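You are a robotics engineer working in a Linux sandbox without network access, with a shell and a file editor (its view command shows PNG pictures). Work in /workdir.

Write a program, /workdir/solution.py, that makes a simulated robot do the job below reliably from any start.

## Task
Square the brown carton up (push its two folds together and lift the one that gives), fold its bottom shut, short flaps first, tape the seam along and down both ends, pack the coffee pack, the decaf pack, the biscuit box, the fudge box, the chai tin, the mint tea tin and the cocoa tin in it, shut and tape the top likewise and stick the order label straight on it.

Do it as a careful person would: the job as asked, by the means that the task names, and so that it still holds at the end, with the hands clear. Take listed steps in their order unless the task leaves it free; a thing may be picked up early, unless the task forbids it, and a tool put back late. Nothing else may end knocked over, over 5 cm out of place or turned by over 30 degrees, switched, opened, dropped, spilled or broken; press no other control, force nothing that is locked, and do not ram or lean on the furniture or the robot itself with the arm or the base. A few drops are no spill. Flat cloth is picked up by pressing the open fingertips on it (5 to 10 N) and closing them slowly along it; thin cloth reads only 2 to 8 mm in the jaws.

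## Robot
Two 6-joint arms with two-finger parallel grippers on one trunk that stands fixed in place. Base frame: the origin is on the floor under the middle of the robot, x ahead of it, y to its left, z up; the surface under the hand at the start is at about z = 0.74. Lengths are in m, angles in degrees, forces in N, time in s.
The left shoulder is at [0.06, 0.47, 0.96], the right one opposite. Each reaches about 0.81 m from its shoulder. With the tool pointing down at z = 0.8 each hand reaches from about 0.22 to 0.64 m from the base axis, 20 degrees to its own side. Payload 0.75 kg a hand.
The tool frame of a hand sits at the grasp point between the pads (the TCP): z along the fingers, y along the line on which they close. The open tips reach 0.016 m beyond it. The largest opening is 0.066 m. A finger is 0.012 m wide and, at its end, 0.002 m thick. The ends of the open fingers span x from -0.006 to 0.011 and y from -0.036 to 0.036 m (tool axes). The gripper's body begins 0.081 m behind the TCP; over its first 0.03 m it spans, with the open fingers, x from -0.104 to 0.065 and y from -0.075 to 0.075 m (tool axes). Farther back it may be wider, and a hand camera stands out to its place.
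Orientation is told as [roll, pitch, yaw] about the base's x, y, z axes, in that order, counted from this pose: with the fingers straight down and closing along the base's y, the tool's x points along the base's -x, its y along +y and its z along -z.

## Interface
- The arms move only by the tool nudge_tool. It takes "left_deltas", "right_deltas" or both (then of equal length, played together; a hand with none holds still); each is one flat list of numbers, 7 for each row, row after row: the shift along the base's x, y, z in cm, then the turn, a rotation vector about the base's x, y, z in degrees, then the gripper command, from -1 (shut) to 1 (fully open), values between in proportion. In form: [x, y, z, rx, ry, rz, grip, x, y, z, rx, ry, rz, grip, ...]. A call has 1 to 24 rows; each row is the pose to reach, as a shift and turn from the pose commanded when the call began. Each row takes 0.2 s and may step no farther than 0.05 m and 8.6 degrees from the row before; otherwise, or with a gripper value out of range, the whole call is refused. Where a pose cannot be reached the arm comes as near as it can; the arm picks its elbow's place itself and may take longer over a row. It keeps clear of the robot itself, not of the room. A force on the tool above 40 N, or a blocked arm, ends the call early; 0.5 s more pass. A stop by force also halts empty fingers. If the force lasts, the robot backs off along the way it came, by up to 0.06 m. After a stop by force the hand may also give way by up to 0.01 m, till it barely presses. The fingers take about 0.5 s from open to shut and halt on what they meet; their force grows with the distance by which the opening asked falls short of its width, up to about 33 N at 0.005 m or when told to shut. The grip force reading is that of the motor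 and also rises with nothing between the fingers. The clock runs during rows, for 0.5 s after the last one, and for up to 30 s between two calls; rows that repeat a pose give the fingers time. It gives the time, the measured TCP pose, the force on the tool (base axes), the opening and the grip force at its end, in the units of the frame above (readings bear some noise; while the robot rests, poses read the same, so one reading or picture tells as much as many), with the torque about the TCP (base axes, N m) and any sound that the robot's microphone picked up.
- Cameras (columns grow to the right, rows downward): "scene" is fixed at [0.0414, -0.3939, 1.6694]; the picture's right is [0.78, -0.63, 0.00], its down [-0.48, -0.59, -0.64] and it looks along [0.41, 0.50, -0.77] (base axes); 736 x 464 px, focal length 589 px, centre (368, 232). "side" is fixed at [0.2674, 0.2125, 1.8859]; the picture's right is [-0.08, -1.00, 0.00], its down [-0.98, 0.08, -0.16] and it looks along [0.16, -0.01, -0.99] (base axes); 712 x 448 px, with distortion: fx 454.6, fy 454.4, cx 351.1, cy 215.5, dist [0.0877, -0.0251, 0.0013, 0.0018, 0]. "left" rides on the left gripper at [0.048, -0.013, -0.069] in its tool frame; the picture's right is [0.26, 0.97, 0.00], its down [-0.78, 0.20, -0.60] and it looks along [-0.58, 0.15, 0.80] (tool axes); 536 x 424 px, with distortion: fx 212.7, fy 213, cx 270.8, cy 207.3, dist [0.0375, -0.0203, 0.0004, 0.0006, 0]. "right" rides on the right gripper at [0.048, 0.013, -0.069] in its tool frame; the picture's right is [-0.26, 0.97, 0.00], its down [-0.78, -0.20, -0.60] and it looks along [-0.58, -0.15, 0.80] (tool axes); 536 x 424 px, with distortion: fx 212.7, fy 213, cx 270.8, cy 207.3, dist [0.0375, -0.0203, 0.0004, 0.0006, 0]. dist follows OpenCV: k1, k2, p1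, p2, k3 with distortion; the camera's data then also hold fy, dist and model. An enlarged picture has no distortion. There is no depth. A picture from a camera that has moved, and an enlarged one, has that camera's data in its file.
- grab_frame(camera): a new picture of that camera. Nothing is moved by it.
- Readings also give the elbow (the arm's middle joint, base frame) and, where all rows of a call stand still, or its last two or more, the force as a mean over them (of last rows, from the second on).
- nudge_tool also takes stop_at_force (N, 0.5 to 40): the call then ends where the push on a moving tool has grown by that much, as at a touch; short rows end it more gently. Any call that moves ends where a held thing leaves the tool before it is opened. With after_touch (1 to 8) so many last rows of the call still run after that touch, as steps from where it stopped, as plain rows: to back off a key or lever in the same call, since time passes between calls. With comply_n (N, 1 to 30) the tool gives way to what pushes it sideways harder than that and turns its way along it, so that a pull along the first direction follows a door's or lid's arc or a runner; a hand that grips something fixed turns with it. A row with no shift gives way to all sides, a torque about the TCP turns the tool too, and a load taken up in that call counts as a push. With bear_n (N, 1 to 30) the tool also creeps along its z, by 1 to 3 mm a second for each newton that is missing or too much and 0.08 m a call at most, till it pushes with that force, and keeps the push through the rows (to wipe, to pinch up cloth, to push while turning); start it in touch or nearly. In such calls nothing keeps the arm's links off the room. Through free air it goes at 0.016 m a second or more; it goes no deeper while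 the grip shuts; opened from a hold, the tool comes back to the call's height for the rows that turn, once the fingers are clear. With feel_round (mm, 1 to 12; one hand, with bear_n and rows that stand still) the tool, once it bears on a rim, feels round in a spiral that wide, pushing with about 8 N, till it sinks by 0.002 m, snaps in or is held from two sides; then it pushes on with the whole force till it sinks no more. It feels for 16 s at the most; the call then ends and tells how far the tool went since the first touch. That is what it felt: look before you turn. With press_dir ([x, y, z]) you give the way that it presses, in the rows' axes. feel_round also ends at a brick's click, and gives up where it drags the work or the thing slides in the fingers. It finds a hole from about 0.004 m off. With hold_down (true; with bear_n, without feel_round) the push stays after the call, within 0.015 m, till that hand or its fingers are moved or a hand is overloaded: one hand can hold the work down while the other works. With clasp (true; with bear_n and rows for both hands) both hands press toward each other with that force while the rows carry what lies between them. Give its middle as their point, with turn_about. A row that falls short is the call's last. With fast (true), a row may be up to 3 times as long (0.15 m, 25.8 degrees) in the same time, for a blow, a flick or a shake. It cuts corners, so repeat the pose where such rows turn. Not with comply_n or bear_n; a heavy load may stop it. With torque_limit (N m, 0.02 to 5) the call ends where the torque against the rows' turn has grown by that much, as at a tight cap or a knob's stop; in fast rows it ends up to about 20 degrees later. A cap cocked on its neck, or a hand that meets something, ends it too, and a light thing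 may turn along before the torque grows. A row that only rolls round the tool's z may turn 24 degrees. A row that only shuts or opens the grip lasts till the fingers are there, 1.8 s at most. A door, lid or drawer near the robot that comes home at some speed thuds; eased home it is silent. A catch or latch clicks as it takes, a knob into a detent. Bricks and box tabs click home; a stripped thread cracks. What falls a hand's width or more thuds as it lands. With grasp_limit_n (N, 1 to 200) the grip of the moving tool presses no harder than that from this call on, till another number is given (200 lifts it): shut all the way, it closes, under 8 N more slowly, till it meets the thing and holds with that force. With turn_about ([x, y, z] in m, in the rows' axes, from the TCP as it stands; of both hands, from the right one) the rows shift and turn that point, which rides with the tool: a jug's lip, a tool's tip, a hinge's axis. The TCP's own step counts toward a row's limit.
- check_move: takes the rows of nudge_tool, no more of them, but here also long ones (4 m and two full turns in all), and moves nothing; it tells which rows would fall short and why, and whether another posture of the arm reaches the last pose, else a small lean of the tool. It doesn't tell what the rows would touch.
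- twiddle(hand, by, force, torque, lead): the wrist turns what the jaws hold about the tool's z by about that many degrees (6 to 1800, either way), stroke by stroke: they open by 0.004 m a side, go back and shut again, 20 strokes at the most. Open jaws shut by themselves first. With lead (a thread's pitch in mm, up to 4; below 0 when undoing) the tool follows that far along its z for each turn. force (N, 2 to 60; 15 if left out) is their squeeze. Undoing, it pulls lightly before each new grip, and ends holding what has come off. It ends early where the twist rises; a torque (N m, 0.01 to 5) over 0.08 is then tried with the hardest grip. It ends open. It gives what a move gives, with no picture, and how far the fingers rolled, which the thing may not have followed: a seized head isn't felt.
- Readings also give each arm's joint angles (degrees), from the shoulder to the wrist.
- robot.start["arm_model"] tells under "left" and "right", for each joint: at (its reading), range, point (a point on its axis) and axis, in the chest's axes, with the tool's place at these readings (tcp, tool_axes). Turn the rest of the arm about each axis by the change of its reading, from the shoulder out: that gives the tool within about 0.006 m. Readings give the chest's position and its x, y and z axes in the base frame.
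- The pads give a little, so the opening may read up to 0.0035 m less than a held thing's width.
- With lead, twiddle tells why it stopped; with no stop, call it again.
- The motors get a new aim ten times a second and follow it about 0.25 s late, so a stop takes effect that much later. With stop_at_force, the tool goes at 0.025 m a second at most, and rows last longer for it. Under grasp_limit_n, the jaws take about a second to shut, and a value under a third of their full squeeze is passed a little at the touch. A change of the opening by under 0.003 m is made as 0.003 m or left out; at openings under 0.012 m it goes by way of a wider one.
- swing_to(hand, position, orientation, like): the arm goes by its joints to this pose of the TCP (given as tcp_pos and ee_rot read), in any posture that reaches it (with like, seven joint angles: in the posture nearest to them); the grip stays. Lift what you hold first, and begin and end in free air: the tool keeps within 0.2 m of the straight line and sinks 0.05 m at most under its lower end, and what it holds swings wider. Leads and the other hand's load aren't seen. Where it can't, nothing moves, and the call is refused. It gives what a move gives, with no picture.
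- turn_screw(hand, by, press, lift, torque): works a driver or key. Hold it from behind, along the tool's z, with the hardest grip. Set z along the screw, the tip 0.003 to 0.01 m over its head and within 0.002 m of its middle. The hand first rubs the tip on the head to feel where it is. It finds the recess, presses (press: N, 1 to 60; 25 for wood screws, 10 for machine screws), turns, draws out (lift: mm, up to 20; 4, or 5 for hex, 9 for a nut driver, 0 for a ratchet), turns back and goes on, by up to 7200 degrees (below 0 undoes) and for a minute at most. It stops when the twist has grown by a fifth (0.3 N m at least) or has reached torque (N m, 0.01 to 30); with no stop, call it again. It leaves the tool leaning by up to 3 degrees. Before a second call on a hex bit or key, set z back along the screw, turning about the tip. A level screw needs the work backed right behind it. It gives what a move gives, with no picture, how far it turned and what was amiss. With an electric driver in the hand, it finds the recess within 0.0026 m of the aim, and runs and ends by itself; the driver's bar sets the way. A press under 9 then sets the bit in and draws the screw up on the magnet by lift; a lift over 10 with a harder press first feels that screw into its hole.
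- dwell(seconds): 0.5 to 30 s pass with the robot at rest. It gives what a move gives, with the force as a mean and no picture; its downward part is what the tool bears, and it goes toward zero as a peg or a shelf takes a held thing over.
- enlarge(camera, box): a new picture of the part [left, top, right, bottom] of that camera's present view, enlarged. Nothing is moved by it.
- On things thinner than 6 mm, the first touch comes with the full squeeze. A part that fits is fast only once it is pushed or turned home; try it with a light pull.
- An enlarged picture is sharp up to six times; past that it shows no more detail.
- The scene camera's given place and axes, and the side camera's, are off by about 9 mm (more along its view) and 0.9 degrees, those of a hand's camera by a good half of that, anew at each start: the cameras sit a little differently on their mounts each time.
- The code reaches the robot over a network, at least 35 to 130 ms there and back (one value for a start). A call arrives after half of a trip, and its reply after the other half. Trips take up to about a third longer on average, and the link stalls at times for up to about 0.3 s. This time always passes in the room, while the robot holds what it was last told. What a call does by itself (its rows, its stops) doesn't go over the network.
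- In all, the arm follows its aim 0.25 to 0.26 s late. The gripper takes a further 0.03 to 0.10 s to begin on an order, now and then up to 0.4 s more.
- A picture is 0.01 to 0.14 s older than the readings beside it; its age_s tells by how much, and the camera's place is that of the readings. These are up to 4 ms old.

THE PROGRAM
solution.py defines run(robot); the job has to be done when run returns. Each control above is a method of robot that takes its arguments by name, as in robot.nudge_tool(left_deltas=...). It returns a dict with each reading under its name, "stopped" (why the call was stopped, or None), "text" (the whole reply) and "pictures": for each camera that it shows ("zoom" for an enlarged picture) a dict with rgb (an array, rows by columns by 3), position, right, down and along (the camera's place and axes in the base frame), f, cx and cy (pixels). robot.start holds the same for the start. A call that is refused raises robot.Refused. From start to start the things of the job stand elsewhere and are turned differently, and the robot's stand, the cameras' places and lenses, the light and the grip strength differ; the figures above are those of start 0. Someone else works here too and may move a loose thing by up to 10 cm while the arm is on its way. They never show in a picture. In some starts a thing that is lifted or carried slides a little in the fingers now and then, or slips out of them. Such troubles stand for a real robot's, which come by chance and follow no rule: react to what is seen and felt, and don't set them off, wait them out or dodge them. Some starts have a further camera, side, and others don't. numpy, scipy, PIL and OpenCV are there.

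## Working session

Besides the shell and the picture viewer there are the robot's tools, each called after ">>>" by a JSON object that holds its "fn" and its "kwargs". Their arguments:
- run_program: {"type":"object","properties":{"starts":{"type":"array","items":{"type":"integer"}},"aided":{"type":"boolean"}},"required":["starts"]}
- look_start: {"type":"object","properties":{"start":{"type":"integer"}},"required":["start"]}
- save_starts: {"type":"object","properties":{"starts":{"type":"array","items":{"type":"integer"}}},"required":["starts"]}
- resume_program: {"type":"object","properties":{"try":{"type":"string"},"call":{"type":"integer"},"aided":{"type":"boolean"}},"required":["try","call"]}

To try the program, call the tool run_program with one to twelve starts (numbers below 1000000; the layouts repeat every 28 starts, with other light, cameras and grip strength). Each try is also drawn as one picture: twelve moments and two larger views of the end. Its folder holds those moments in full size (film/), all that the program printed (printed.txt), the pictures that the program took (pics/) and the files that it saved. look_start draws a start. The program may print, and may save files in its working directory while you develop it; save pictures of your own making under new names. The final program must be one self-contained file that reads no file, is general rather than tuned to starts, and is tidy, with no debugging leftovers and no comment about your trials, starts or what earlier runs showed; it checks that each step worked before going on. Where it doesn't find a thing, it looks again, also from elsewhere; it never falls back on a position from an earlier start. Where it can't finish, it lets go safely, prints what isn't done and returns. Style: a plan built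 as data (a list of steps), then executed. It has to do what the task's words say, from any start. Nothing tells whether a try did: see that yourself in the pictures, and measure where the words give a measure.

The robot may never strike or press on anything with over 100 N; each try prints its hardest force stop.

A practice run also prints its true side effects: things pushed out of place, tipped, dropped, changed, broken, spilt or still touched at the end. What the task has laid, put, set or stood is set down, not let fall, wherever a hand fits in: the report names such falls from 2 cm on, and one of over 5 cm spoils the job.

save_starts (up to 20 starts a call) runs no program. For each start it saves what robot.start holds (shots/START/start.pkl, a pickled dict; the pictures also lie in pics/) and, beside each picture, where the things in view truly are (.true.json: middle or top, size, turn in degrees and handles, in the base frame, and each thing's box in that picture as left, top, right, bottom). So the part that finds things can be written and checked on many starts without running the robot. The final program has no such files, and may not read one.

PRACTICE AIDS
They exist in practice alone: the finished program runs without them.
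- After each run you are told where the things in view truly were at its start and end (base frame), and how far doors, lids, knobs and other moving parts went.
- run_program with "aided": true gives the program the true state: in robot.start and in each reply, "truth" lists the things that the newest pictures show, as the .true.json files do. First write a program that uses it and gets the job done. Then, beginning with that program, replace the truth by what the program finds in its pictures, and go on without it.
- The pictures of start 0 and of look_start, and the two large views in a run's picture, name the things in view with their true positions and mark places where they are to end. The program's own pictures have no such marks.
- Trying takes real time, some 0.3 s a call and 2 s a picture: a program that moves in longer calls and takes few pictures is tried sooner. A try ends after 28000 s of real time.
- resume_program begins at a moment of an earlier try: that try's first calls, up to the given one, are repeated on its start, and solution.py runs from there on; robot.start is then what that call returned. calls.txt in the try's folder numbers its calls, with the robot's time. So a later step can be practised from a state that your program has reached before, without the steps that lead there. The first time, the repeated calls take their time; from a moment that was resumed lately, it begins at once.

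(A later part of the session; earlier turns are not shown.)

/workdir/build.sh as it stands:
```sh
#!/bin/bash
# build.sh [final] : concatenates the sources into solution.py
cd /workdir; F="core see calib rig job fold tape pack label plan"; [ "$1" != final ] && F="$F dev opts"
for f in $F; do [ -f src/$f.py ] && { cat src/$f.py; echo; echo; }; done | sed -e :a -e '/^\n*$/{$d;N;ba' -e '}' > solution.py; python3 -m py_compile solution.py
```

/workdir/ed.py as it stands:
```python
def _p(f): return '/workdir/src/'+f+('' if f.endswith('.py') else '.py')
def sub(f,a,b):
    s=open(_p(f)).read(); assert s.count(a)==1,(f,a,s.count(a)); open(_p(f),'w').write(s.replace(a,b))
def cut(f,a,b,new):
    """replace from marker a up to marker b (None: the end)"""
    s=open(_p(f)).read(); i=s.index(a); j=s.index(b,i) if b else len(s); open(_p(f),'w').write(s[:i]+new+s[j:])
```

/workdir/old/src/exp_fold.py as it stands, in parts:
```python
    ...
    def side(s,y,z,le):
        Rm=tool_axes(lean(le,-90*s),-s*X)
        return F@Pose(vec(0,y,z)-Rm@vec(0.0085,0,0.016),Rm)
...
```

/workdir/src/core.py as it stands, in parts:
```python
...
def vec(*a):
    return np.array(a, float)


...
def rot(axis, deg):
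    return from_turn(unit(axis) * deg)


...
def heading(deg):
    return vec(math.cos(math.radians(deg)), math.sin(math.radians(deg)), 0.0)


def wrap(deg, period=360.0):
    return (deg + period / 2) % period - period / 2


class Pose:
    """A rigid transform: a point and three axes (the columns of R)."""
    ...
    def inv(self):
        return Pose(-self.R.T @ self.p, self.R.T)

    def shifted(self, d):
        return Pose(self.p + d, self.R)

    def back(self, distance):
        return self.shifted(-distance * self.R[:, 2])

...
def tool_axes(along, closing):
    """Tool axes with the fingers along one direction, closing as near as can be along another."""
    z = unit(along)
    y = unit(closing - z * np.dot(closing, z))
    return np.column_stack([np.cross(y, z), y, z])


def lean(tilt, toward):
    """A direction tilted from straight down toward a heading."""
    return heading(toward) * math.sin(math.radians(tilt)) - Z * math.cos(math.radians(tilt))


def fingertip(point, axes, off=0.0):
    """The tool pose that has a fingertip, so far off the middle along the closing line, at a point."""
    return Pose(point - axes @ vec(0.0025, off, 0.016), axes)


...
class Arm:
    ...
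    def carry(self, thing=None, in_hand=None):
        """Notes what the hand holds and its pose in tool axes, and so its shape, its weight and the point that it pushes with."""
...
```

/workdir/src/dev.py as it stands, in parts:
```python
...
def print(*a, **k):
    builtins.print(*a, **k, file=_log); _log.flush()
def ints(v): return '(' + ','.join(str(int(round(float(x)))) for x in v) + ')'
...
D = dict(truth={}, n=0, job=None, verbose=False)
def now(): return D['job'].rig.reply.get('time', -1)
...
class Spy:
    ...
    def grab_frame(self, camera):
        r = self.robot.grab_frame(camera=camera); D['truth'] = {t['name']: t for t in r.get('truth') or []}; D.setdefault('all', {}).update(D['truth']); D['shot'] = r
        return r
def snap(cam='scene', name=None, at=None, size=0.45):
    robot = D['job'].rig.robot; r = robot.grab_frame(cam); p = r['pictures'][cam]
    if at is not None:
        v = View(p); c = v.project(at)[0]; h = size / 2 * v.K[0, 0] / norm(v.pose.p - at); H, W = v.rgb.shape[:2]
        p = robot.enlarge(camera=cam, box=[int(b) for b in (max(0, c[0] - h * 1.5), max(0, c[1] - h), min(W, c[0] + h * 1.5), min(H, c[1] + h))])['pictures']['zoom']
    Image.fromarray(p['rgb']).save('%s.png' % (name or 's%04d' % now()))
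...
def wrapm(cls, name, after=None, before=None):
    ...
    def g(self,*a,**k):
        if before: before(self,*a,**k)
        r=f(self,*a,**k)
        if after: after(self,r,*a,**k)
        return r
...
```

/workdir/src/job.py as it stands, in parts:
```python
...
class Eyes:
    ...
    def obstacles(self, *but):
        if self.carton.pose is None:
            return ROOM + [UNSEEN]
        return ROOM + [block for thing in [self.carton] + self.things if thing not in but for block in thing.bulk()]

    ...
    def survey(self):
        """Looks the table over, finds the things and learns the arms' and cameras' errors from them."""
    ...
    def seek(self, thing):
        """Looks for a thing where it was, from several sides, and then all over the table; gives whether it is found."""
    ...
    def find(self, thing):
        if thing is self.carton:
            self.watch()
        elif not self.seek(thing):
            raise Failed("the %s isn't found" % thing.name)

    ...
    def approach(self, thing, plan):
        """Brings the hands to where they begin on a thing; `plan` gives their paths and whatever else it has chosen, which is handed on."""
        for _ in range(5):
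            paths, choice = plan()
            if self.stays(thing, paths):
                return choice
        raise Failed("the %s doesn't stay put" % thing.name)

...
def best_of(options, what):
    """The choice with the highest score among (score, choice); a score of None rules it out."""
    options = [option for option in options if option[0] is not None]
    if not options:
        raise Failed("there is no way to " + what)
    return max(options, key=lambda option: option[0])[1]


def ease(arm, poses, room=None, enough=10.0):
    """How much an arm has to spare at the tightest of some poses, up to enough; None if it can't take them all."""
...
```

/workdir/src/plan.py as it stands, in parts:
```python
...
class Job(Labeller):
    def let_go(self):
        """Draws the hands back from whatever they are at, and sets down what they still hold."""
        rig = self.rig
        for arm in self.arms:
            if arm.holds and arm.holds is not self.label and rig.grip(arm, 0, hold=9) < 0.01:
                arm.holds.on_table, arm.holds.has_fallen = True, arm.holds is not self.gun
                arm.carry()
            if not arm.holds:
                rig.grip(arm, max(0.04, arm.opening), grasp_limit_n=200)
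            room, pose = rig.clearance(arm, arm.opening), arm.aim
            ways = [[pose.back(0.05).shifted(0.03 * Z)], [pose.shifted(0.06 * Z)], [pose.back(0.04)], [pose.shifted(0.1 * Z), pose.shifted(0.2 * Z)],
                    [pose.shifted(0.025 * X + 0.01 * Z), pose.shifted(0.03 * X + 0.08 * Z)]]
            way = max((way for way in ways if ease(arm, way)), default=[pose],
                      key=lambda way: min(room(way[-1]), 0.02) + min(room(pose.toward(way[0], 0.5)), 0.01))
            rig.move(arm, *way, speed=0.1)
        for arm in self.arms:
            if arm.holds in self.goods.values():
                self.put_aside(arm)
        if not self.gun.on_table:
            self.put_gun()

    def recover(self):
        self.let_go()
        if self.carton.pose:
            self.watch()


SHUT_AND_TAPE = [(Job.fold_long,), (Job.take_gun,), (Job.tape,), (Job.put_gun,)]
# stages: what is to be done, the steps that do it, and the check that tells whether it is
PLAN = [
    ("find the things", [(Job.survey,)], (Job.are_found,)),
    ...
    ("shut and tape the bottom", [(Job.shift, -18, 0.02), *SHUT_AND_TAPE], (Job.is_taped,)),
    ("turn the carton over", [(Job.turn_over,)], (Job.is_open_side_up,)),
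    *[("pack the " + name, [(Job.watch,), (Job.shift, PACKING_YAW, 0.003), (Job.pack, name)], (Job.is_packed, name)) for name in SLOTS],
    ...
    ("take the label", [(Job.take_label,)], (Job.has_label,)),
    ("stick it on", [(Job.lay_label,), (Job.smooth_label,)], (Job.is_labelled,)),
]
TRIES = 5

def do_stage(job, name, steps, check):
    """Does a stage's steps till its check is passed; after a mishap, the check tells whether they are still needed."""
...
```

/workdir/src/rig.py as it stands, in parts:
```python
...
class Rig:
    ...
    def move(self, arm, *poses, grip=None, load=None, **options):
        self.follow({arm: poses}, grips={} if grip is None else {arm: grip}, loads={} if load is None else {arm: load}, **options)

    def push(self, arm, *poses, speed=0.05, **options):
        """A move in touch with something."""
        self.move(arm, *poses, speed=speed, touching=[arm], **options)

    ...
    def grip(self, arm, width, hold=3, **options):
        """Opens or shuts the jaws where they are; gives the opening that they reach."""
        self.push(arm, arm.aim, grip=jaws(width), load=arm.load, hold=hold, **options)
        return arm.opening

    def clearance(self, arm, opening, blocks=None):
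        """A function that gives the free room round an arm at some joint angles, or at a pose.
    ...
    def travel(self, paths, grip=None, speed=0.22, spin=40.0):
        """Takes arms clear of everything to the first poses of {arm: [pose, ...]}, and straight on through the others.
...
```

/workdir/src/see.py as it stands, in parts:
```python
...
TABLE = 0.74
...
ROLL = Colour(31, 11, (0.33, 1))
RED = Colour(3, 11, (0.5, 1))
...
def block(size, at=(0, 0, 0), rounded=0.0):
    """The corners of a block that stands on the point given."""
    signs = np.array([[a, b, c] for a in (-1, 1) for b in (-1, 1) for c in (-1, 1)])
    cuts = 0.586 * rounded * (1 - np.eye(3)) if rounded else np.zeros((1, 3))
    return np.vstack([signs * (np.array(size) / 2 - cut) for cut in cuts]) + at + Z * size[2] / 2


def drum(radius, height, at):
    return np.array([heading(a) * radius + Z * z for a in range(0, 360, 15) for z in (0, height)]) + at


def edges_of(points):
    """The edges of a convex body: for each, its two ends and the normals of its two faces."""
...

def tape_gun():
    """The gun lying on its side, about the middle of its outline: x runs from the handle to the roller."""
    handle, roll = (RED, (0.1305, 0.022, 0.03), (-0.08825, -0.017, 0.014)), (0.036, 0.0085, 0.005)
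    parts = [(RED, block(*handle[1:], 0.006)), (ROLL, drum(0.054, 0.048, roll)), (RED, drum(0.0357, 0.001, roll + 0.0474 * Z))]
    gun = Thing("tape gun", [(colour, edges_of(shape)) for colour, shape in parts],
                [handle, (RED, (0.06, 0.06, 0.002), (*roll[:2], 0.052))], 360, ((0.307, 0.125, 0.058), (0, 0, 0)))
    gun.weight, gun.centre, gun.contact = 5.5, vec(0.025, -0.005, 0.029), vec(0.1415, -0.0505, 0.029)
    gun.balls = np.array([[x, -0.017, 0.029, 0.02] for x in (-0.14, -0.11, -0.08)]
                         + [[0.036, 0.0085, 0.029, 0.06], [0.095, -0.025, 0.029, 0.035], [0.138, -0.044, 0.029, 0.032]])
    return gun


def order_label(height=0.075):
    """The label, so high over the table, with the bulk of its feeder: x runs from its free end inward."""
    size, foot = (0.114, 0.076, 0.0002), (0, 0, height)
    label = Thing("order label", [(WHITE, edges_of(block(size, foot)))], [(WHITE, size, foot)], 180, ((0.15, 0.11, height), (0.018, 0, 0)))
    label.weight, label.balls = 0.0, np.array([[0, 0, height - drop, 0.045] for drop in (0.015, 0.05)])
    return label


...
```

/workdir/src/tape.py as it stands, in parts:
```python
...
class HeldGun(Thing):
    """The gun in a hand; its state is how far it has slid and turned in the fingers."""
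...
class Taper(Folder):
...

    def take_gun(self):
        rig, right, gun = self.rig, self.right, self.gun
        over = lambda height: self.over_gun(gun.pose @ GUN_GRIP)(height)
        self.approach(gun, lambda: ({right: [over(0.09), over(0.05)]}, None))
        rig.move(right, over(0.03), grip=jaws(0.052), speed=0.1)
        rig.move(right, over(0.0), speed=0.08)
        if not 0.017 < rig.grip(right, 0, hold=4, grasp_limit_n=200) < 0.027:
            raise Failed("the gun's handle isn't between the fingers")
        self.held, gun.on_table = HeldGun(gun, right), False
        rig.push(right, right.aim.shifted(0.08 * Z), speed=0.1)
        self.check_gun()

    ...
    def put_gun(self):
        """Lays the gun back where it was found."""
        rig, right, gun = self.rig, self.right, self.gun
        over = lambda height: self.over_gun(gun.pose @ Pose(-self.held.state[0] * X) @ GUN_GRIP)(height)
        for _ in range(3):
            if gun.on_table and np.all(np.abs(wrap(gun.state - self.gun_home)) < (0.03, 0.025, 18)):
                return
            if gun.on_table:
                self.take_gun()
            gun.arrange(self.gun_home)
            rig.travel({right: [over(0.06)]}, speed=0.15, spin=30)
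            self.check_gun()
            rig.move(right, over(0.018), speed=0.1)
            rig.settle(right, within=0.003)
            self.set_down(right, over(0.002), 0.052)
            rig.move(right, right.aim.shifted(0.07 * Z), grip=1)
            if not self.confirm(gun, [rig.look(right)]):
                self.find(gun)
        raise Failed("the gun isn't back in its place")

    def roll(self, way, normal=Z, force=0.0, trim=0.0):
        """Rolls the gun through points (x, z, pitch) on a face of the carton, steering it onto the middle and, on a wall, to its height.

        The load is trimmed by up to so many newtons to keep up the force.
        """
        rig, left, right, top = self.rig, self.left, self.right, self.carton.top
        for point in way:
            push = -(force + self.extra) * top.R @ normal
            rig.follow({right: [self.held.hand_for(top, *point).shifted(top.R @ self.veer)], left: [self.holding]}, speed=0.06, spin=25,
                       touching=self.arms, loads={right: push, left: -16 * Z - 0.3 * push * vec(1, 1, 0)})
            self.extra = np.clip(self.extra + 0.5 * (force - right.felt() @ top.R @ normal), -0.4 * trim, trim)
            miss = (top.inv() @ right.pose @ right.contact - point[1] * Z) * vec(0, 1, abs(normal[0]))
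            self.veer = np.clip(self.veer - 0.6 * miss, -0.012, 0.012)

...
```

View /workdir/runs/182_start18/film.png

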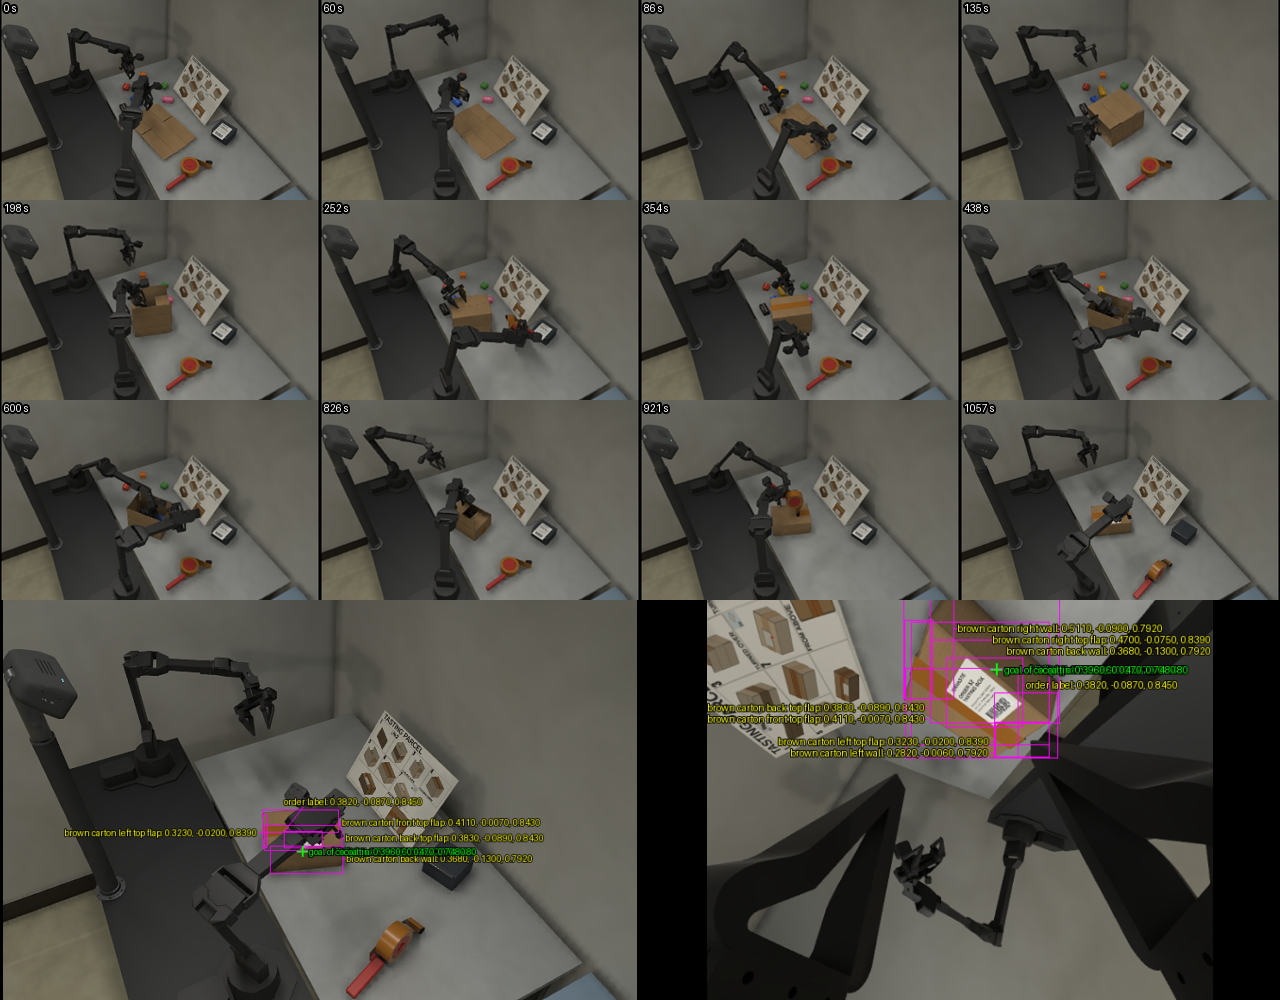

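```bash
cd /workdir; cp -r src old/src_1750; cat src/calib.py | grep -n "gun" ; grep -n "tape_gun" -r src/ off.py; cat > /tmp/e.py <<'EOF'
from ed import *
cut('see','def tape_gun():','def order_label','''class Gun(Thing):
    """The tape gun, about the middle of its outline as it lies on its side: x runs from the handle to the roller."""

    def __init__(self):
        handle, roll = (RED, (0.1305, 0.022, 0.03), (-0.08825, -0.017, 0.014)), (0.036, 0.0085, 0.005)
        parts = [(RED, block(*handle[1:], 0.006)), (ROLL, drum(0.054, 0.048, roll)), (RED, drum(0.0357, 0.001, roll + 0.0474 * Z))]
        super().__init__("tape gun", [(colour, edges_of(shape)) for colour, shape in parts],
                         [handle, (RED, (0.06, 0.06, 0.002), (*roll[:2], 0.052))], 360, ((0.307, 0.125, 0.058), (0, 0, 0)))
        self.upright, self.other_blocks = False, [(RED, (0.1305, 0.03, 0.01), (-0.086, 0, 0.015)), (ROLL, (0.09, 0.048, 0.02), (0.035, 0, 0.07))]
        self.weight, self.centre, self.contact = 5.5, vec(0.025, -0.005, 0.029), vec(0.1415, -0.0505, 0.029)
        self.balls = np.array([[x, -0.017, 0.029, 0.02] for x in (-0.14, -0.11, -0.08)]
                              + [[0.036, 0.0085, 0.029, 0.06], [0.095, -0.025, 0.029, 0.035], [0.138, -0.044, 0.029, 0.032]])

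    def arrange(self, state):
        super().arrange(state)
        if self.upright:
            self.pose = self.pose @ Pose((0, 0.029, 0.0457), rot(Y, -6.7) @ rot(X, 90))

    def tip(self):
        """Stands it on its roller and the end of its handle, or lays it back on its side."""
        self.upright, self.blocks, self.other_blocks = not self.upright, self.other_blocks, self.blocks


''')
sub('job','tape_gun()','Gun()')
sub('tape','''    def take_gun(self):
        rig, right, gun = self.rig, self.right, self.gun
''','''    def lay_gun(self):
        """Tips the gun, which has come to stand on its roller, back onto its side."""
        rig, right, gun = self.rig, self.right, self.gun

        def plan():
            options, room = [], rig.clearance(right, 0, self.obstacles(gun))
            for tilt, toward, closing in product((0, 15, 30), (0, 90, 180), range(0, 360, 45)):
                axes = tool_axes(lean(tilt, gun.state[2] + toward), heading(closing))
                way = [fingertip(gun.pose @ vec(0.036, y, z), axes) for y, z in ((0.12, 0.08), (0.04, 0.08), (0.04, 0.055), (0.035, -0.015), (0.12, 0))]
                options.append((ease(right, way, room), way))
            way = best_of(options, "lay the gun on its side")
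            return {right: [way[0].shifted(0.03 * Z)]}, [gun.pose.inv() @ pose for pose in way]

        way = self.approach(gun, plan)
        rig.grip(right, 0, grasp_limit_n=200)
        rig.push(right, *[gun.pose @ pose for pose in way], speed=0.06)
        gun.tip()
        gun.arrange(gun.state + 0.07 * heading(gun.state[2] + 90))
        self.find(gun)

    def take_gun(self):
        rig, right, gun = self.rig, self.right, self.gun
        if gun.upright:
            self.lay_gun()
''')
sub('tape','''            if gun.on_table and np.all(np.abs(wrap(gun.state - self.gun_home)) < (0.03, 0.025, 18)):
                return
''','''            if self.is_gun_back():
                return
''')
sub('tape','''    def roll(self, way''','''    def is_gun_back(self):
        gun = self.gun
        return gun.on_table and not gun.upright and np.all(np.abs(wrap(gun.state - self.gun_home)) < (0.03, 0.025, 18))

    def roll(self, way''')
sub('plan','''                arm.holds.on_table, arm.holds.has_fallen = True, arm.holds is not self.gun
                arm.carry()
''','''                arm.holds.on_table = arm.holds.has_fallen = True
                arm.carry()
''')
sub('plan','''        self.let_go()
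        if self.carton.pose:
''','''        self.let_go()
        if self.gun.has_fallen and not self.seek(self.gun):
            self.gun.pose = None
        if self.carton.pose:
''')
EOF
./py /tmp/e.py; cat src/calib.py; cat src/label.py
```

```text
66:def calibrate(arms, views, gun, carton, items):
68:    sightings = {gun: spot(views, gun, [])}
69:    taken = keep_clear_of([gun] if gun.pose else [])
src/job.py:29:        self.carton, self.gun, self.label = Carton(), tape_gun(), order_label()
src/see.py:197:def tape_gun():
# ---------------------------------------------------------------- calibration

BENCH = ((0.2, -0.7), (0.8, 0.8))  # the part of the table that the arms can work on
FINGERTIPS = np.array([[0.0085, -0.0328, 0.016], [0.0085, 0.0328, 0.016]])
ARM_SIGMA = np.r_[np.full(6, 3.0), np.full(3, 0.005), np.full(3, 0.4)]


def around(at, radius):
    return (at[0] - radius, at[1] - radius), (at[0] + radius, at[1] + radius)


def study_hand(arm, views):
    """Learns a hand camera's colour balance and where it sees the open fingers."""
    arm.grey = np.median(np.vstack([view.grey() for view in views]), 0)
    bright = np.sort([view.rgb.max(2) for view in views], 0)[-2] / arm.grey.mean()
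    dark = cv2.resize(np.float32(bright), None, fx=4, fy=4, interpolation=cv2.INTER_CUBIC) < 0.65
    outlines = sorted(cv2.findContours(np.uint8(dark), cv2.RETR_EXTERNAL, cv2.CHAIN_APPROX_NONE)[0], key=len)[-2:]
    outlines = sorted(((c[:, 0] + 0.5) / 4 for c in outlines), key=lambda c: c[:, 0].mean())
    arm.tips = views[0].sights([c[np.argmax(c @ vec(0.55 * inward + 0.25 * arm.side, -1))] for c, inward in zip(outlines, (1, -1))])
    arm.clear = cv2.dilate(np.uint8(cv2.GaussianBlur(bright, (3, 3), 0) < 0.55), np.ones((3, 3))) == 0
    for view in views:
        view.balance(arm.grey)
        view.clear = arm.clear


def tip_misses(view):
    seen = (view.arm.lens @ view.in_hand).inv() @ FINGERTIPS
    return view.K[0, 0] * (seen[:, :2] / seen[:, 2:] - view.arm.tips[:, :2] / view.arm.tips[:, 2:]).ravel()


def adjust(arms, views, things, misses, soft, tips=0.7):
    """Fits both arms' joint offsets, their cameras' seats and the things' places to what was seen."""
    own = [next(view for view in views if view.arm is arm) for arm in arms]

    def all_misses(x):
        for arm, numbers in zip(arms, x[:24].reshape(2, 12)):
            arm.offsets, arm.lens = numbers[:6], Pose(numbers[6:9], from_turn(numbers[9:]))
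        for view in views:
            view.place()
        for thing, place in zip(things, x[24:].reshape(-1, 3)):
            thing.arrange(place)
        return np.concatenate([misses()] + [tip_misses(view) * soft / tips for view in own] * 4)

    x = np.concatenate([np.r_[arm.offsets, arm.lens.p, turn_of(arm.lens.R)] for arm in arms] + [thing.state for thing in things])
    sigma = np.r_[ARM_SIGMA, ARM_SIGMA, np.tile([0.05, 0.05, 10], len(things))]
    solve(all_misses, x, sigma, soft, likely=np.r_[np.zeros(24), x[24:]])


def keep_clear_of(things):
    """Circles on the table that the things fill."""
    return [(thing.pose @ vec(*foot), max(size[:2]) / 2 + 0.06) for thing in things for _, size, foot in thing.blocks]


def spot(views, thing, avoid):
    """Where most single views find a thing, with each view's own finding; nothing if none does."""
    finds = [(view, *search([view], thing, BENCH, avoid, 0.008)) for view in views]
    finds = [find for find in finds if find[2] > 0.45]
    if not finds:
        return []
    near = lambda find: [other for other in finds if norm(other[1][:2] - find[1][:2]) < 0.08]
    finds = near(max(finds, key=lambda find: sum(fit - 0.4 for _, _, fit in near(find)) + find[2]))
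    thing.arrange(max(finds, key=lambda find: find[2])[1])
    return finds


def calibrate(arms, views, gun, carton, items):
    """Finds the things and the arms' errors together; a thing that isn't found is left without a pose."""
    sightings = {gun: spot(views, gun, [])}
    taken = keep_clear_of([gun] if gun.pose else [])
    sightings.update({thing: spot(views, thing, taken) for thing in [carton] + items if thing.blocks[0][0] is not BLACK})
    middle = lambda thing: vec(0, 0, thing.blocks[0][2][2] + thing.blocks[0][1][2] / 2)
    marks = [(view, thing, view.project(vec(*place[:2], TABLE) + middle(thing))[0])
             for thing, finds in sightings.items() for view, place, _ in finds]
    things = [thing for thing, finds in sightings.items() if finds]
    for soft in (10, 3):
        adjust(arms, views, things, lambda: np.concatenate([v.project(t.pose @ middle(t))[0] - px for v, t, px in marks]), soft)
    for thing in things:
        thing.arrange(search(views, thing, around(thing.state, 0.04))[0])
    for reach, soft in ((9, 3.0), (5, 1.2), (3, 0.6)):
        traces = [(view, thing, trace(view, thing, reach)[0]) for view in views for thing in things]
        traces = [t for t in traces if len(t[2]) > 2]
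        adjust(arms, views, things, lambda: np.concatenate([off_edge(*t) for t in traces]), soft)
    for thing in things:
        if refine(views, thing) < 0.5:
            thing.state = thing.pose = None
# ---------------------------------------------------------------- the job: the label

LABEL_PLACE = Pose((0, -0.043, BOARD / 2))  # on the carton's top, beside the seam
LABEL_BEND = vec(-0.019, 0, 0)  # where the label bends when its free end is raised


class Labeller(Packer):
    """Takes the label from its feeder and sticks it on."""

    def take_label(self):
        """Pinches the label's free end, bending it up, and peels the label off its feeder."""
        rig, right, label = self.rig, self.right, self.label
        sheet = lambda: label.pose @ Pose(label.size[2] * Z)
        beside = lambda frame, grip, *way: [frame @ Pose((x, 0, z)) @ grip for x, z in way]
        coming, leaving = [(-0.08, 0.05), (-0.04, -0.012), (-0.004, -0.012)], [(-0.02, 0.004), (-0.07, 0.045), (-0.09, 0.105)]

        def plan():
            room, options = rig.clearance(right, 0.03, self.obstacles(label)), []
            for tilt, skew, roll in product((30, 35, 42), (10, -10, 20, -20, 30, -30), (1, -1)):
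                grip = Pose(LABEL_BEND, rot(Y, tilt)) @ fingertip(-0.022 * X, rot(Z, skew) @ tool_axes(X, roll * Z))
                scores = [ease(right, beside(sheet(), grip, *coming, *leaving), room),
                          ease(right, beside(self.carton.top @ LABEL_PLACE, grip, (0.024, 0.1), (0, 0), (-0.06, 0.04)))]
                options.append((less(all(scores) and sum(scores) or None, abs(tilt - 35) / 3 + abs(skew) / 10), grip))
            grip = best_of(options, "take the label")
            return {right: beside(sheet(), grip, coming[0])}, grip

        self.stand_back(self.left)
        grip = self.approach(label, plan)
        rig.move(right, right.aim, right.aim, *beside(sheet(), grip, coming[1]), grip=jaws(0.03), speed=0.1, grasp_limit_n=200)
        rig.settle(right)
        rig.move(right, *beside(sheet(), grip, coming[2]), speed=0.05)
        rig.settle(right)
        rig.push(right, sheet() @ grip, grip=-1, hold=3)
        right.carry(label, (Pose(label.size[2] * Z) @ grip).inv())
        rig.push(right, *beside(sheet(), grip, *leaving))

    def has_label(self):
        """Whether the hand has pinched the label and the feeder shows it no more."""
        known = self.label.state
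        if refine([self.rig.look(self.right)], self.label) > 0.7:
            self.right.carry()
        self.label.arrange(known)
        return self.right.holds is self.label

    def finger_on_label(self, x, z=0.0):
        return self.carton.top @ LABEL_PLACE @ fingertip(vec(x, 0, z), tool_axes(lean(52, -80), -X))

    def lay_label(self):
        """Lays the hanging label down from its far end, and holds it with one finger while the other hand lets go."""
        rig, left, right, finger = self.rig, self.left, self.right, self.finger_on_label
        if not right.holds:
            return
        grip = Pose(-self.label.size[2] * Z) @ right.in_hand.inv()
        hand = lambda *way: [self.carton.top @ LABEL_PLACE @ Pose((x, 0, z)) @ grip for x, z in way]
        rig.travel({right: hand((0.024, 0.11))}, speed=0.15, spin=30)
        if not self.confirm(self.carton, [rig.look(left)]):
            self.watch(left)
        rig.move(right, *hand((0.024, 0.077)), speed=0.1)
        rig.settle(right)
        rig.push(right, *hand((0.024, 0.052), (0.008, 0.027), (-0.001, 0.007)))
        right.carry()
        rig.travel({left: [finger(0.03, 0.05), finger(0.03, 0.015)]}, grip=-1)
        rig.settle(left)
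        rig.push(left, finger(0.03), load=-8 * Z)
        rig.grip(right, 0.01, hold=2)
        rig.push(right, *hand((-0.016, 0.007), (-0.034, 0.009), (-0.064, 0.04)))
        rig.move(left, finger(0.03, 0.03))

    def smooth_label(self):
        rig, left, finger = self.rig, self.left, self.finger_on_label
        self.stand_back(self.right)
        rig.travel({left: [finger(0.045, 0.03), finger(0.045, 0.015)]}, grip=-1)
        rig.push(left, finger(0.045), finger(0.0), finger(-0.045), load=-8 * Z)
        rig.move(left, finger(-0.045, 0.05))

    def is_labelled(self):
        """Whether the label lies flat and straight on the carton's top."""
        self.stand_back(*self.arms)
        views, top = [self.rig.look(arm) for arm in self.arms], self.carton.top @ Pose(Z * BOARD / 2)
        stuck = order_label(top.p[2] - TABLE)
        if not self.pick_out(stuck, views, around(top.p, 0.1)):
            return False
        return abs(wrap(stuck.state[2] - self.carton.state[2], 90)) < 6
```

```bash
cd /workdir; cat > /tmp/e.py <<'EOF'
from ed import *
sub('plan','''        if self.gun.has_fallen and not self.seek(self.gun):
            self.gun.pose = None
''','''        if self.gun.has_fallen:
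            self.seek(self.gun)
''')
sub('tape','''        return gun.on_table and not gun.upright and np.all''','''        return gun.on_table and not gun.has_fallen and np.all''')
sub('tape','''        self.held, gun.on_table = HeldGun(gun, right), False
''','''        self.held, gun.on_table, gun.has_fallen = HeldGun(gun, right), False, False
''')
sub('plan','''SHUT_AND_TAPE = [(Job.fold_long,), (Job.take_gun,), (Job.tape,), (Job.put_gun,)]
''','''SHUT_AND_TAPE = [(Job.fold_long,), (Job.take_gun,), (Job.tape,), (Job.put_gun,)]
GUN_BACK = ("see that the gun is back in its place", [(Job.put_gun,)], (Job.is_gun_back,))
''')
sub('plan','''    ("turn the carton over",''','''    GUN_BACK,
    ("turn the carton over",''')
sub('plan','''(Job.is_labelled,)),
''','''(Job.is_labelled,)),
    GUN_BACK,
''')
EOF
./py /tmp/e.py; cat > src/opts.py <<'EOF'
STOP=None; MOST_FAILS=6; D["verbose"]=0
def gl(job):
    snap('scene',None,vec(0.42,-0.33,0.78),0.45)
    job.rig.robot.grab_frame('scene'); t=D['truth'].get('red tape gun'); g=job.gun
    print('   gun t=%.0f true'%now(),t and (ints(1000*np.array(t['centre'])),round(t['yaw']),round(t['tilt'])),'est',ints(1000*(g.pose@(0.029*Z))),round(g.state[2]),g.upright,'home',ints(job.gun_home*vec(1000,1000,1)))
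def experiment(job):
    job.survey(); rig,right=job.rig,job.right
    dice=np.random.default_rng(int(1e4*job.gun_home[0]))
    for k in range(3):
        job.take_gun()
        roll,z=dice.uniform(55,90),dice.uniform(0.09,0.12)
        for _ in range(50):
            P=Pose(vec(job.gun_home[0]+dice.uniform(-0.02,0.05),job.gun_home[1]+dice.uniform(-0.03,0.05),TABLE+z),rot(Z,dice.uniform(-20,10))@rot(Y,dice.uniform(0,20))@rot(X,roll))@Pose(-0.029*Z)@right.in_hand.inv()
            if ease(right,[P],rig.clearance(right,0.05)): break
            roll-=1
        print('DROP roll %.0f z %.3f'%(roll,z))
        rig.travel({right:[P]},speed=0.15,spin=30)
        try: rig.grip(right,0.066); rig.move(right,right.aim.back(0.06))
        except Failed as e: print(e)
        job.recover(); gl(job)
        print('STAGE',do_stage(job,*GUN_BACK)); gl(job)
wrapm(Taper,'lay_gun',lambda j,r:gl(j))
EOF
./build.sh
```

```text
(no output)
```

>>> {"fn": "run_program", "kwargs": {"starts": [0,1,2,3], "aided": true}}

```text
start 0: the program ran to its end; ended at 156 s after 91 calls; force stops 0; side effects: tp gun is still touched; picture: runs/188_start0/film.png
truly, at the start (base frame, m): brown carton middle [0.45, 0.115, 0.742], turned -90.0 degrees; coffee pack middle [0.34, 0.4, 0.757], turned 113.0 degrees; brown carton inside top [0.405, 0.115, 0.828], turned -90.0 degrees; decaf pack middle [0.501, 0.296, 0.757], turned -92.0 degrees; biscuit box middle [0.618, 0.315, 0.755], turned -50.0 degrees; fudge box middle [0.638, 0.139, 0.754], turned 56.0 degrees; chai tin middle [0.518, 0.513, 0.758], turned -165.0 degrees; mint tea tin middle [0.341, 0.506, 0.758], turned -32.0 degrees; cocoa tin middle [0.457, 0.405, 0.758], turned -176.0 degrees; order label middle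 [0.695, -0.27, 0.815], turned -90.0 degrees; brown carton back bottom flap middle [0.356, -0.055, 0.752], turned to 0.0 degrees (shut 90.0, open 0.0); brown carton front bottom flap middle [0.356, 0.115, 0.742], turned to 0.0 degrees (shut 90.0, open 0.0); brown carton left bottom flap middle [0.36, 0.15, 0.749], turned to 0.0 degrees (shut 90.0, open 0.0); brown carton back wall middle [0.45, -0.055, 0.752], turned to 178.0 degrees (shut 90.0, open 0.0); brown carton left wall middle [0.45, 0.15, 0.749], turned to 2.0 degrees (shut 90.0, open 0.0); brown carton right wall middle [0.45, -0.09, 0.745], turned to 2.0 degrees (shut 90.0, open 0.0)
truly, at the end (base frame, m): brown carton middle [0.45, 0.115, 0.742], turned -90.0 degrees; coffee pack middle [0.34, 0.4, 0.757], turned 113.0 degrees; brown carton inside top [0.405, 0.115, 0.828], turned -90.0 degrees; decaf pack middle [0.501, 0.296, 0.757], turned -92.0 degrees; biscuit box middle [0.618, 0.315, 0.755], turned -50.0 degrees; fudge box middle [0.638, 0.139, 0.754], turned 56.0 degrees; chai tin middle [0.518, 0.513, 0.758], turned -165.0 degrees; mint tea tin middle [0.341, 0.506, 0.758], turned -32.0 degrees; cocoa tin middle [0.457, 0.405, 0.758], turned -176.0 degrees; order label middle [0.695, -0.27, 0.815], turned -90.0 degrees; red tape gun middle [0.463, -0.321, 0.842], turned 11.0 degrees; brown carton right wall middle [0.45, -0.09, 0.745], turned to 2.0 degrees (shut 90.0, open 0.0); brown carton right bottom flap middle [0.36, -0.09, 0.745], turned to -0.0 degrees (shut 90.0, open 0.0); brown carton right top flap middle [0.54, -0.09, 0.745], turned to -0.0 degrees (shut 90.0, open 0.0); brown carton back wall middle [0.45, -0.055, 0.752], turned to 178.0 degrees (shut 90.0, open 0.0); brown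 carton back bottom flap middle [0.356, -0.055, 0.752], turned to 0.0 degrees (shut 90.0, open 0.0)
truly, parts that move: brown carton back bottom flap turns from 90 (shut) to 0 (open) degrees: 0 at the start, 0 to 0 on the way, 0 at the end; brown carton front bottom flap turns from 90 (shut) to 0 (open) degrees: 0 at the start, 0 to 0 on the way, 0 at the end; brown carton left bottom flap turns from 90 (shut) to 0 (open) degrees: 0 at the start, 0 to 0 on the way, 0 at the end; brown carton back wall turns from 90 (shut) to 0 (open) degrees: 178 at the start, 178 to 178 on the way, 178 at the end; brown carton left wall turns from 90 (shut) to 0 (open) degrees: 2 at the start, 2 to 2 on the way, 2 at the end; brown carton right wall turns from 90 (shut) to 0 (open) degrees: 2 at the start, 2 to 2 on the way, 2 at the end; brown carton back top flap turns from 90 (shut) to 0 (open) degrees: 0 at the start, 0 to 0 on the way, 0 at the end; brown carton front top flap turns from 90 (shut) to 0 (open) degrees: 0 at the start, 0 to 0 on the way, 0 at the end

start 1: the program ran to its end; ended at 250 s after 180 calls; force stops 0; side effects: none; picture: runs/188_start1/film.png
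truly, at the start (base frame, m): brown carton middle [0.408, 0.033, 0.742], turned -78.0 degrees; coffee pack middle [0.328, 0.335, 0.757], turned 0.0 degrees; brown carton inside top [0.365, 0.023, 0.828], turned -78.0 degrees; decaf pack middle [0.347, 0.465, 0.757], turned 122.0 degrees; biscuit box middle [0.499, 0.283, 0.755], turned 96.0 degrees; fudge box middle [0.666, 0.375, 0.754], turned 103.0 degrees; chai tin middle [0.64, 0.279, 0.758], turned -71.0 degrees; mint tea tin middle [0.449, 0.468, 0.758], turned 162.0 degrees; cocoa tin middle [0.361, 0.208, 0.758], turned -166.0 degrees; order label middle [0.73, -0.256, 0.815], turned -62.0 degrees; brown carton front bottom flap middle [0.316, 0.013, 0.742], turned to 0.0 degrees (shut 90.0, open 0.0); brown carton back bottom flap middle [0.352, -0.153, 0.752], turned to 0.0 degrees (shut 90.0, open 0.0); brown carton left bottom flap middle [0.313, 0.048, 0.749], turned to 0.0 degrees (shut 90.0, open 0.0); brown carton back wall middle [0.443, -0.133, 0.752], turned to 178.0 degrees (shut 90.0, open 0.0); brown carton left wall middle [0.401, 0.067, 0.749], turned to 2.0 degrees (shut 90.0, open 0.0); brown carton front top flap middle [0.5, 0.052, 0.742], turned to 0.0 degrees (shut 90.0, open 0.0)
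truly, at the end (base frame, m): coffee pack middle [0.328, 0.335, 0.757], turned 0.0 degrees; brown carton inside top [0.364, 0.026, 0.828], turned -78.0 degrees; decaf pack middle [0.347, 0.465, 0.757], turned 122.0 degrees; biscuit box middle [0.499, 0.283, 0.755], turned 96.0 degrees; fudge box middle [0.666, 0.375, 0.754], turned 103.0 degrees; chai tin middle [0.64, 0.279, 0.758], turned -71.0 degrees; mint tea tin middle [0.449, 0.468, 0.758], turned 162.0 degrees; cocoa tin middle [0.361, 0.208, 0.758], turned -166.0 degrees; order label middle [0.73, -0.256, 0.815], turned -62.0 degrees; red tape gun middle [0.458, -0.373, 0.769], turned 15.0 degrees; brown carton right bottom flap middle [0.363, -0.184, 0.745], turned to 0.1 degrees (shut 90.0, open 0.0); brown carton right wall middle [0.451, -0.165, 0.745], turned to 2.0 degrees (shut 90.0, open 0.0); brown carton back bottom flap middle [0.352, -0.151, 0.751], turned to 0.2 degrees (shut 90.0, open 0.0); brown carton back wall middle [0.443, -0.131, 0.752], turned to 178.0 degrees (shut 90.0, open 0.0); brown carton right top flap middle [0.539, -0.146, 0.745], turned to 0.4 degrees (shut 90.0, open 0.0); brown carton back top flap middle [0.535, -0.111, 0.752], turned to -0.1 degrees (shut 90.0, open 0.0)
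truly, parts that move: brown carton front bottom flap turns from 90 (shut) to 0 (open) degrees: 0 at the start, 0 to 0 on the way, -0 at the end; brown carton back bottom flap turns from 90 (shut) to 0 (open) degrees: 0 at the start, 0 to 0.2 on the way, 0.2 at the end; brown carton left bottom flap turns from 90 (shut) to 0 (open) degrees: 0 at the start, 0 to 0.2 on the way, 0.2 at the end; brown carton back wall turns from 90 (shut) to 0 (open) degrees: 178 at the start, 178 to 178 on the way, 178 at the end; brown carton left wall turns from 90 (shut) to 0 (open) degrees: 2 at the start, 2 to 2 on the way, 2 at the end; brown carton front top flap turns from 90 (shut) to 0 (open) degrees: 0 at the start, 0 to 0 on the way, -0 at the end; brown carton back top flap turns from 90 (shut) to 0 (open) degrees: 0 at the start, -0.1 to 0 on the way, -0.1 at the end; brown carton left top flap turns from 90 (shut) to 0 (open) degrees: 0 at the start, 0 to 0.2 on the way, 0.2 at the end

start 2: the program ran to its end; ended at 225 s after 164 calls; force stops 0; side effects: none; picture: runs/188_start2/film.png
truly, at the start (base frame, m): brown carton middle [0.438, -0.018, 0.742], turned -89.0 degrees; coffee pack middle [0.412, 0.181, 0.757], turned 102.0 degrees; brown carton inside top [0.394, -0.018, 0.828], turned -89.0 degrees; decaf pack middle [0.637, 0.222, 0.757], turned 70.0 degrees; biscuit box middle [0.528, 0.225, 0.755], turned -124.0 degrees; fudge box middle [0.63, 0.378, 0.754], turned -68.0 degrees; chai tin middle [0.314, 0.175, 0.758], turned 170.0 degrees; mint tea tin middle [0.36, 0.369, 0.758], turned 5.0 degrees; cocoa tin middle [0.479, 0.333, 0.758], turned -6.0 degrees; order label middle [0.686, -0.296, 0.815], turned -106.0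 degrees; brown carton left bottom flap middle [0.348, 0.017, 0.749], turned to 0.0 degrees (shut 90.0, open 0.0); brown carton front bottom flap middle [0.344, -0.019, 0.742], turned to 0.0 degrees (shut 90.0, open 0.0); brown carton left wall middle [0.438, 0.018, 0.749], turned to 2.0 degrees (shut 90.0, open 0.0); brown carton back bottom flap middle [0.346, -0.188, 0.752], turned to 0.0 degrees (shut 90.0, open 0.0); brown carton back wall middle [0.44, -0.187, 0.752], turned to 178.0 degrees (shut 90.0, open 0.0); brown carton left top flap middle [0.528, 0.019, 0.749], turned to 0.0 degrees (shut 90.0, open 0.0)
truly, at the end (base frame, m): brown carton middle [0.439, -0.015, 0.742], turned -89.0 degrees; coffee pack middle [0.412, 0.181, 0.757], turned 102.0 degrees; brown carton inside top [0.394, -0.016, 0.828], turned -89.0 degrees; decaf pack middle [0.637, 0.222, 0.757], turned 70.0 degrees; biscuit box middle [0.528, 0.225, 0.755], turned -124.0 degrees; fudge box middle [0.63, 0.378, 0.754], turned -68.0 degrees; chai tin middle [0.314, 0.175, 0.758], turned 170.0 degrees; mint tea tin middle [0.36, 0.369, 0.758], turned 5.0 degrees; cocoa tin middle [0.479, 0.333, 0.758], turned -6.0 degrees; order label middle [0.686, -0.296, 0.815], turned -106.0 degrees; red tape gun middle [0.416, -0.43, 0.769], turned 9.0 degrees; brown carton left wall middle [0.438, 0.02, 0.749], turned to 2.0 degrees (shut 90.0, open 0.0); brown carton right bottom flap middle [0.352, -0.221, 0.745], turned to 0.1 degrees (shut 90.0, open 0.0); brown carton left bottom flap middle [0.348, 0.019, 0.748], turned to 0.3 degrees (shut 90.0, open 0.0); brown carton right wall middle [0.442, -0.22, 0.745], turned to 2.0 degrees (shut 90.0, open 0.0); brown carton back bottom flap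 middle [0.348, -0.186, 0.751], turned to 0.2 degrees (shut 90.0, open 0.0)
truly, parts that move: brown carton left bottom flap turns from 90 (shut) to 0 (open) degrees: 0 at the start, 0 to 0.3 on the way, 0.3 at the end; brown carton front bottom flap turns from 90 (shut) to 0 (open) degrees: 0 at the start, 0 to 0.1 on the way, 0 at the end; brown carton left wall turns from 90 (shut) to 0 (open) degrees: 2 at the start, 2 to 2 on the way, 2 at the end; brown carton back bottom flap turns from 90 (shut) to 0 (open) degrees: 0 at the start, 0 to 0.2 on the way, 0.2 at the end; brown carton back wall turns from 90 (shut) to 0 (open) degrees: 178 at the start, 178 to 178 on the way, 178 at the end; brown carton left top flap turns from 90 (shut) to 0 (open) degrees: 0 at the start, 0 to 0.3 on the way, 0.3 at the end; brown carton front top flap turns from 90 (shut) to 0 (open) degrees: 0 at the start, 0 to 0.1 on the way, 0 at the end; brown carton back top flap turns from 90 (shut) to 0 (open) degrees: 0 at the start, 0 to 0.3 on the way, 0.3 at the end

start 3: the program ran to its end; ended at 237 s after 177 calls; force stops 0; side effects: none; picture: runs/188_start3/film.png
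truly, at the start (base frame, m): brown carton middle [0.382, -0.042, 0.742], turned -93.0 degrees; coffee pack middle [0.33, 0.193, 0.757], turned 96.0 degrees; brown carton inside top [0.338, -0.04, 0.828], turned -93.0 degrees; decaf pack middle [0.42, 0.185, 0.757], turned 114.0 degrees; biscuit box middle [0.516, 0.173, 0.755], turned -90.0 degrees; fudge box middle [0.572, 0.002, 0.754], turned -92.0 degrees; chai tin middle [0.589, 0.359, 0.758], turned 19.0 degrees; mint tea tin middle [0.331, 0.407, 0.758], turned -38.0 degrees; cocoa tin middle [0.508, 0.296, 0.758], turned 43.0 degrees; order label middle [0.7, -0.373, 0.815], turned -84.0 degrees; brown carton left wall middle [0.384, -0.007, 0.749], turned to 2.0 degrees (shut 90.0, open 0.0); brown carton front bottom flap middle [0.288, -0.038, 0.742], turned to 0.0 degrees (shut 90.0, open 0.0); brown carton left bottom flap middle [0.294, -0.003, 0.749], turned to 0.0 degrees (shut 90.0, open 0.0); brown carton back wall middle [0.374, -0.212, 0.752], turned to 178.0 degrees (shut 90.0, open 0.0); brown carton back bottom flap middle [0.28, -0.208, 0.752], turned to 0.0 degrees (shut 90.0, open 0.0); brown carton left top flap middle [0.474, -0.012, 0.749], turned to 0.0 degrees (shut 90.0, open 0.0)
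truly, at the end (base frame, m): brown carton middle [0.382, -0.042, 0.742], turned -93.0 degrees; coffee pack middle [0.33, 0.193, 0.757], turned 96.0 degrees; brown carton inside top [0.338, -0.04, 0.828], turned -93.0 degrees; decaf pack middle [0.42, 0.185, 0.757], turned 114.0 degrees; biscuit box middle [0.516, 0.173, 0.755], turned -90.0 degrees; fudge box middle [0.572, 0.002, 0.754], turned -92.0 degrees; chai tin middle [0.589, 0.359, 0.758], turned 19.0 degrees; mint tea tin middle [0.331, 0.407, 0.758], turned -38.0 degrees; cocoa tin middle [0.508, 0.296, 0.758], turned 43.0 degrees; order label middle [0.7, -0.373, 0.815], turned -84.0 degrees; red tape gun middle [0.409, -0.474, 0.769], turned 11.0 degrees; brown carton right wall middle [0.372, -0.247, 0.745], turned to 2.0 degrees (shut 90.0, open 0.0); brown carton right top flap middle [0.462, -0.252, 0.745], turned to -0.0 degrees (shut 90.0, open 0.0); brown carton right bottom flap middle [0.282, -0.243, 0.745], turned to -0.0 degrees (shut 90.0, open 0.0); brown carton back wall middle [0.374, -0.212, 0.752], turned to 178.0 degrees (shut 90.0, open 0.0); brown carton back top flap middle [0.468, -0.217, 0.752], turned to 0.0 degrees (shut 90.0, open 0.0)
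truly, parts that move: brown carton left wall turns from 90 (shut) to 0 (open) degrees: 2 at the start, 2 to 2 on the way, 2 at the end; brown carton front bottom flap turns from 90 (shut) to 0 (open) degrees: 0 at the start, 0 to 0 on the way, 0 at the end; brown carton left bottom flap turns from 90 (shut) to 0 (open) degrees: 0 at the start, 0 to 0 on the way, 0 at the end; brown carton back wall turns from 90 (shut) to 0 (open) degrees: 178 at the start, 178 to 178 on the way, 178 at the end; brown carton back bottom flap turns from 90 (shut) to 0 (open) degrees: 0 at the start, 0 to 0 on the way, 0 at the end; brown carton left top flap turns from 90 (shut) to 0 (open) degrees: 0 at the start, 0 to 0 on the way, 0 at the end; brown carton front top flap turns from 90 (shut) to 0 (open) degrees: 0 at the start, 0 to 0 on the way, 0 at the end; brown carton back top flap turns from 90 (shut) to 0 (open) degrees: 0 at the start, 0 to 0 on the way, 0 at the end
```

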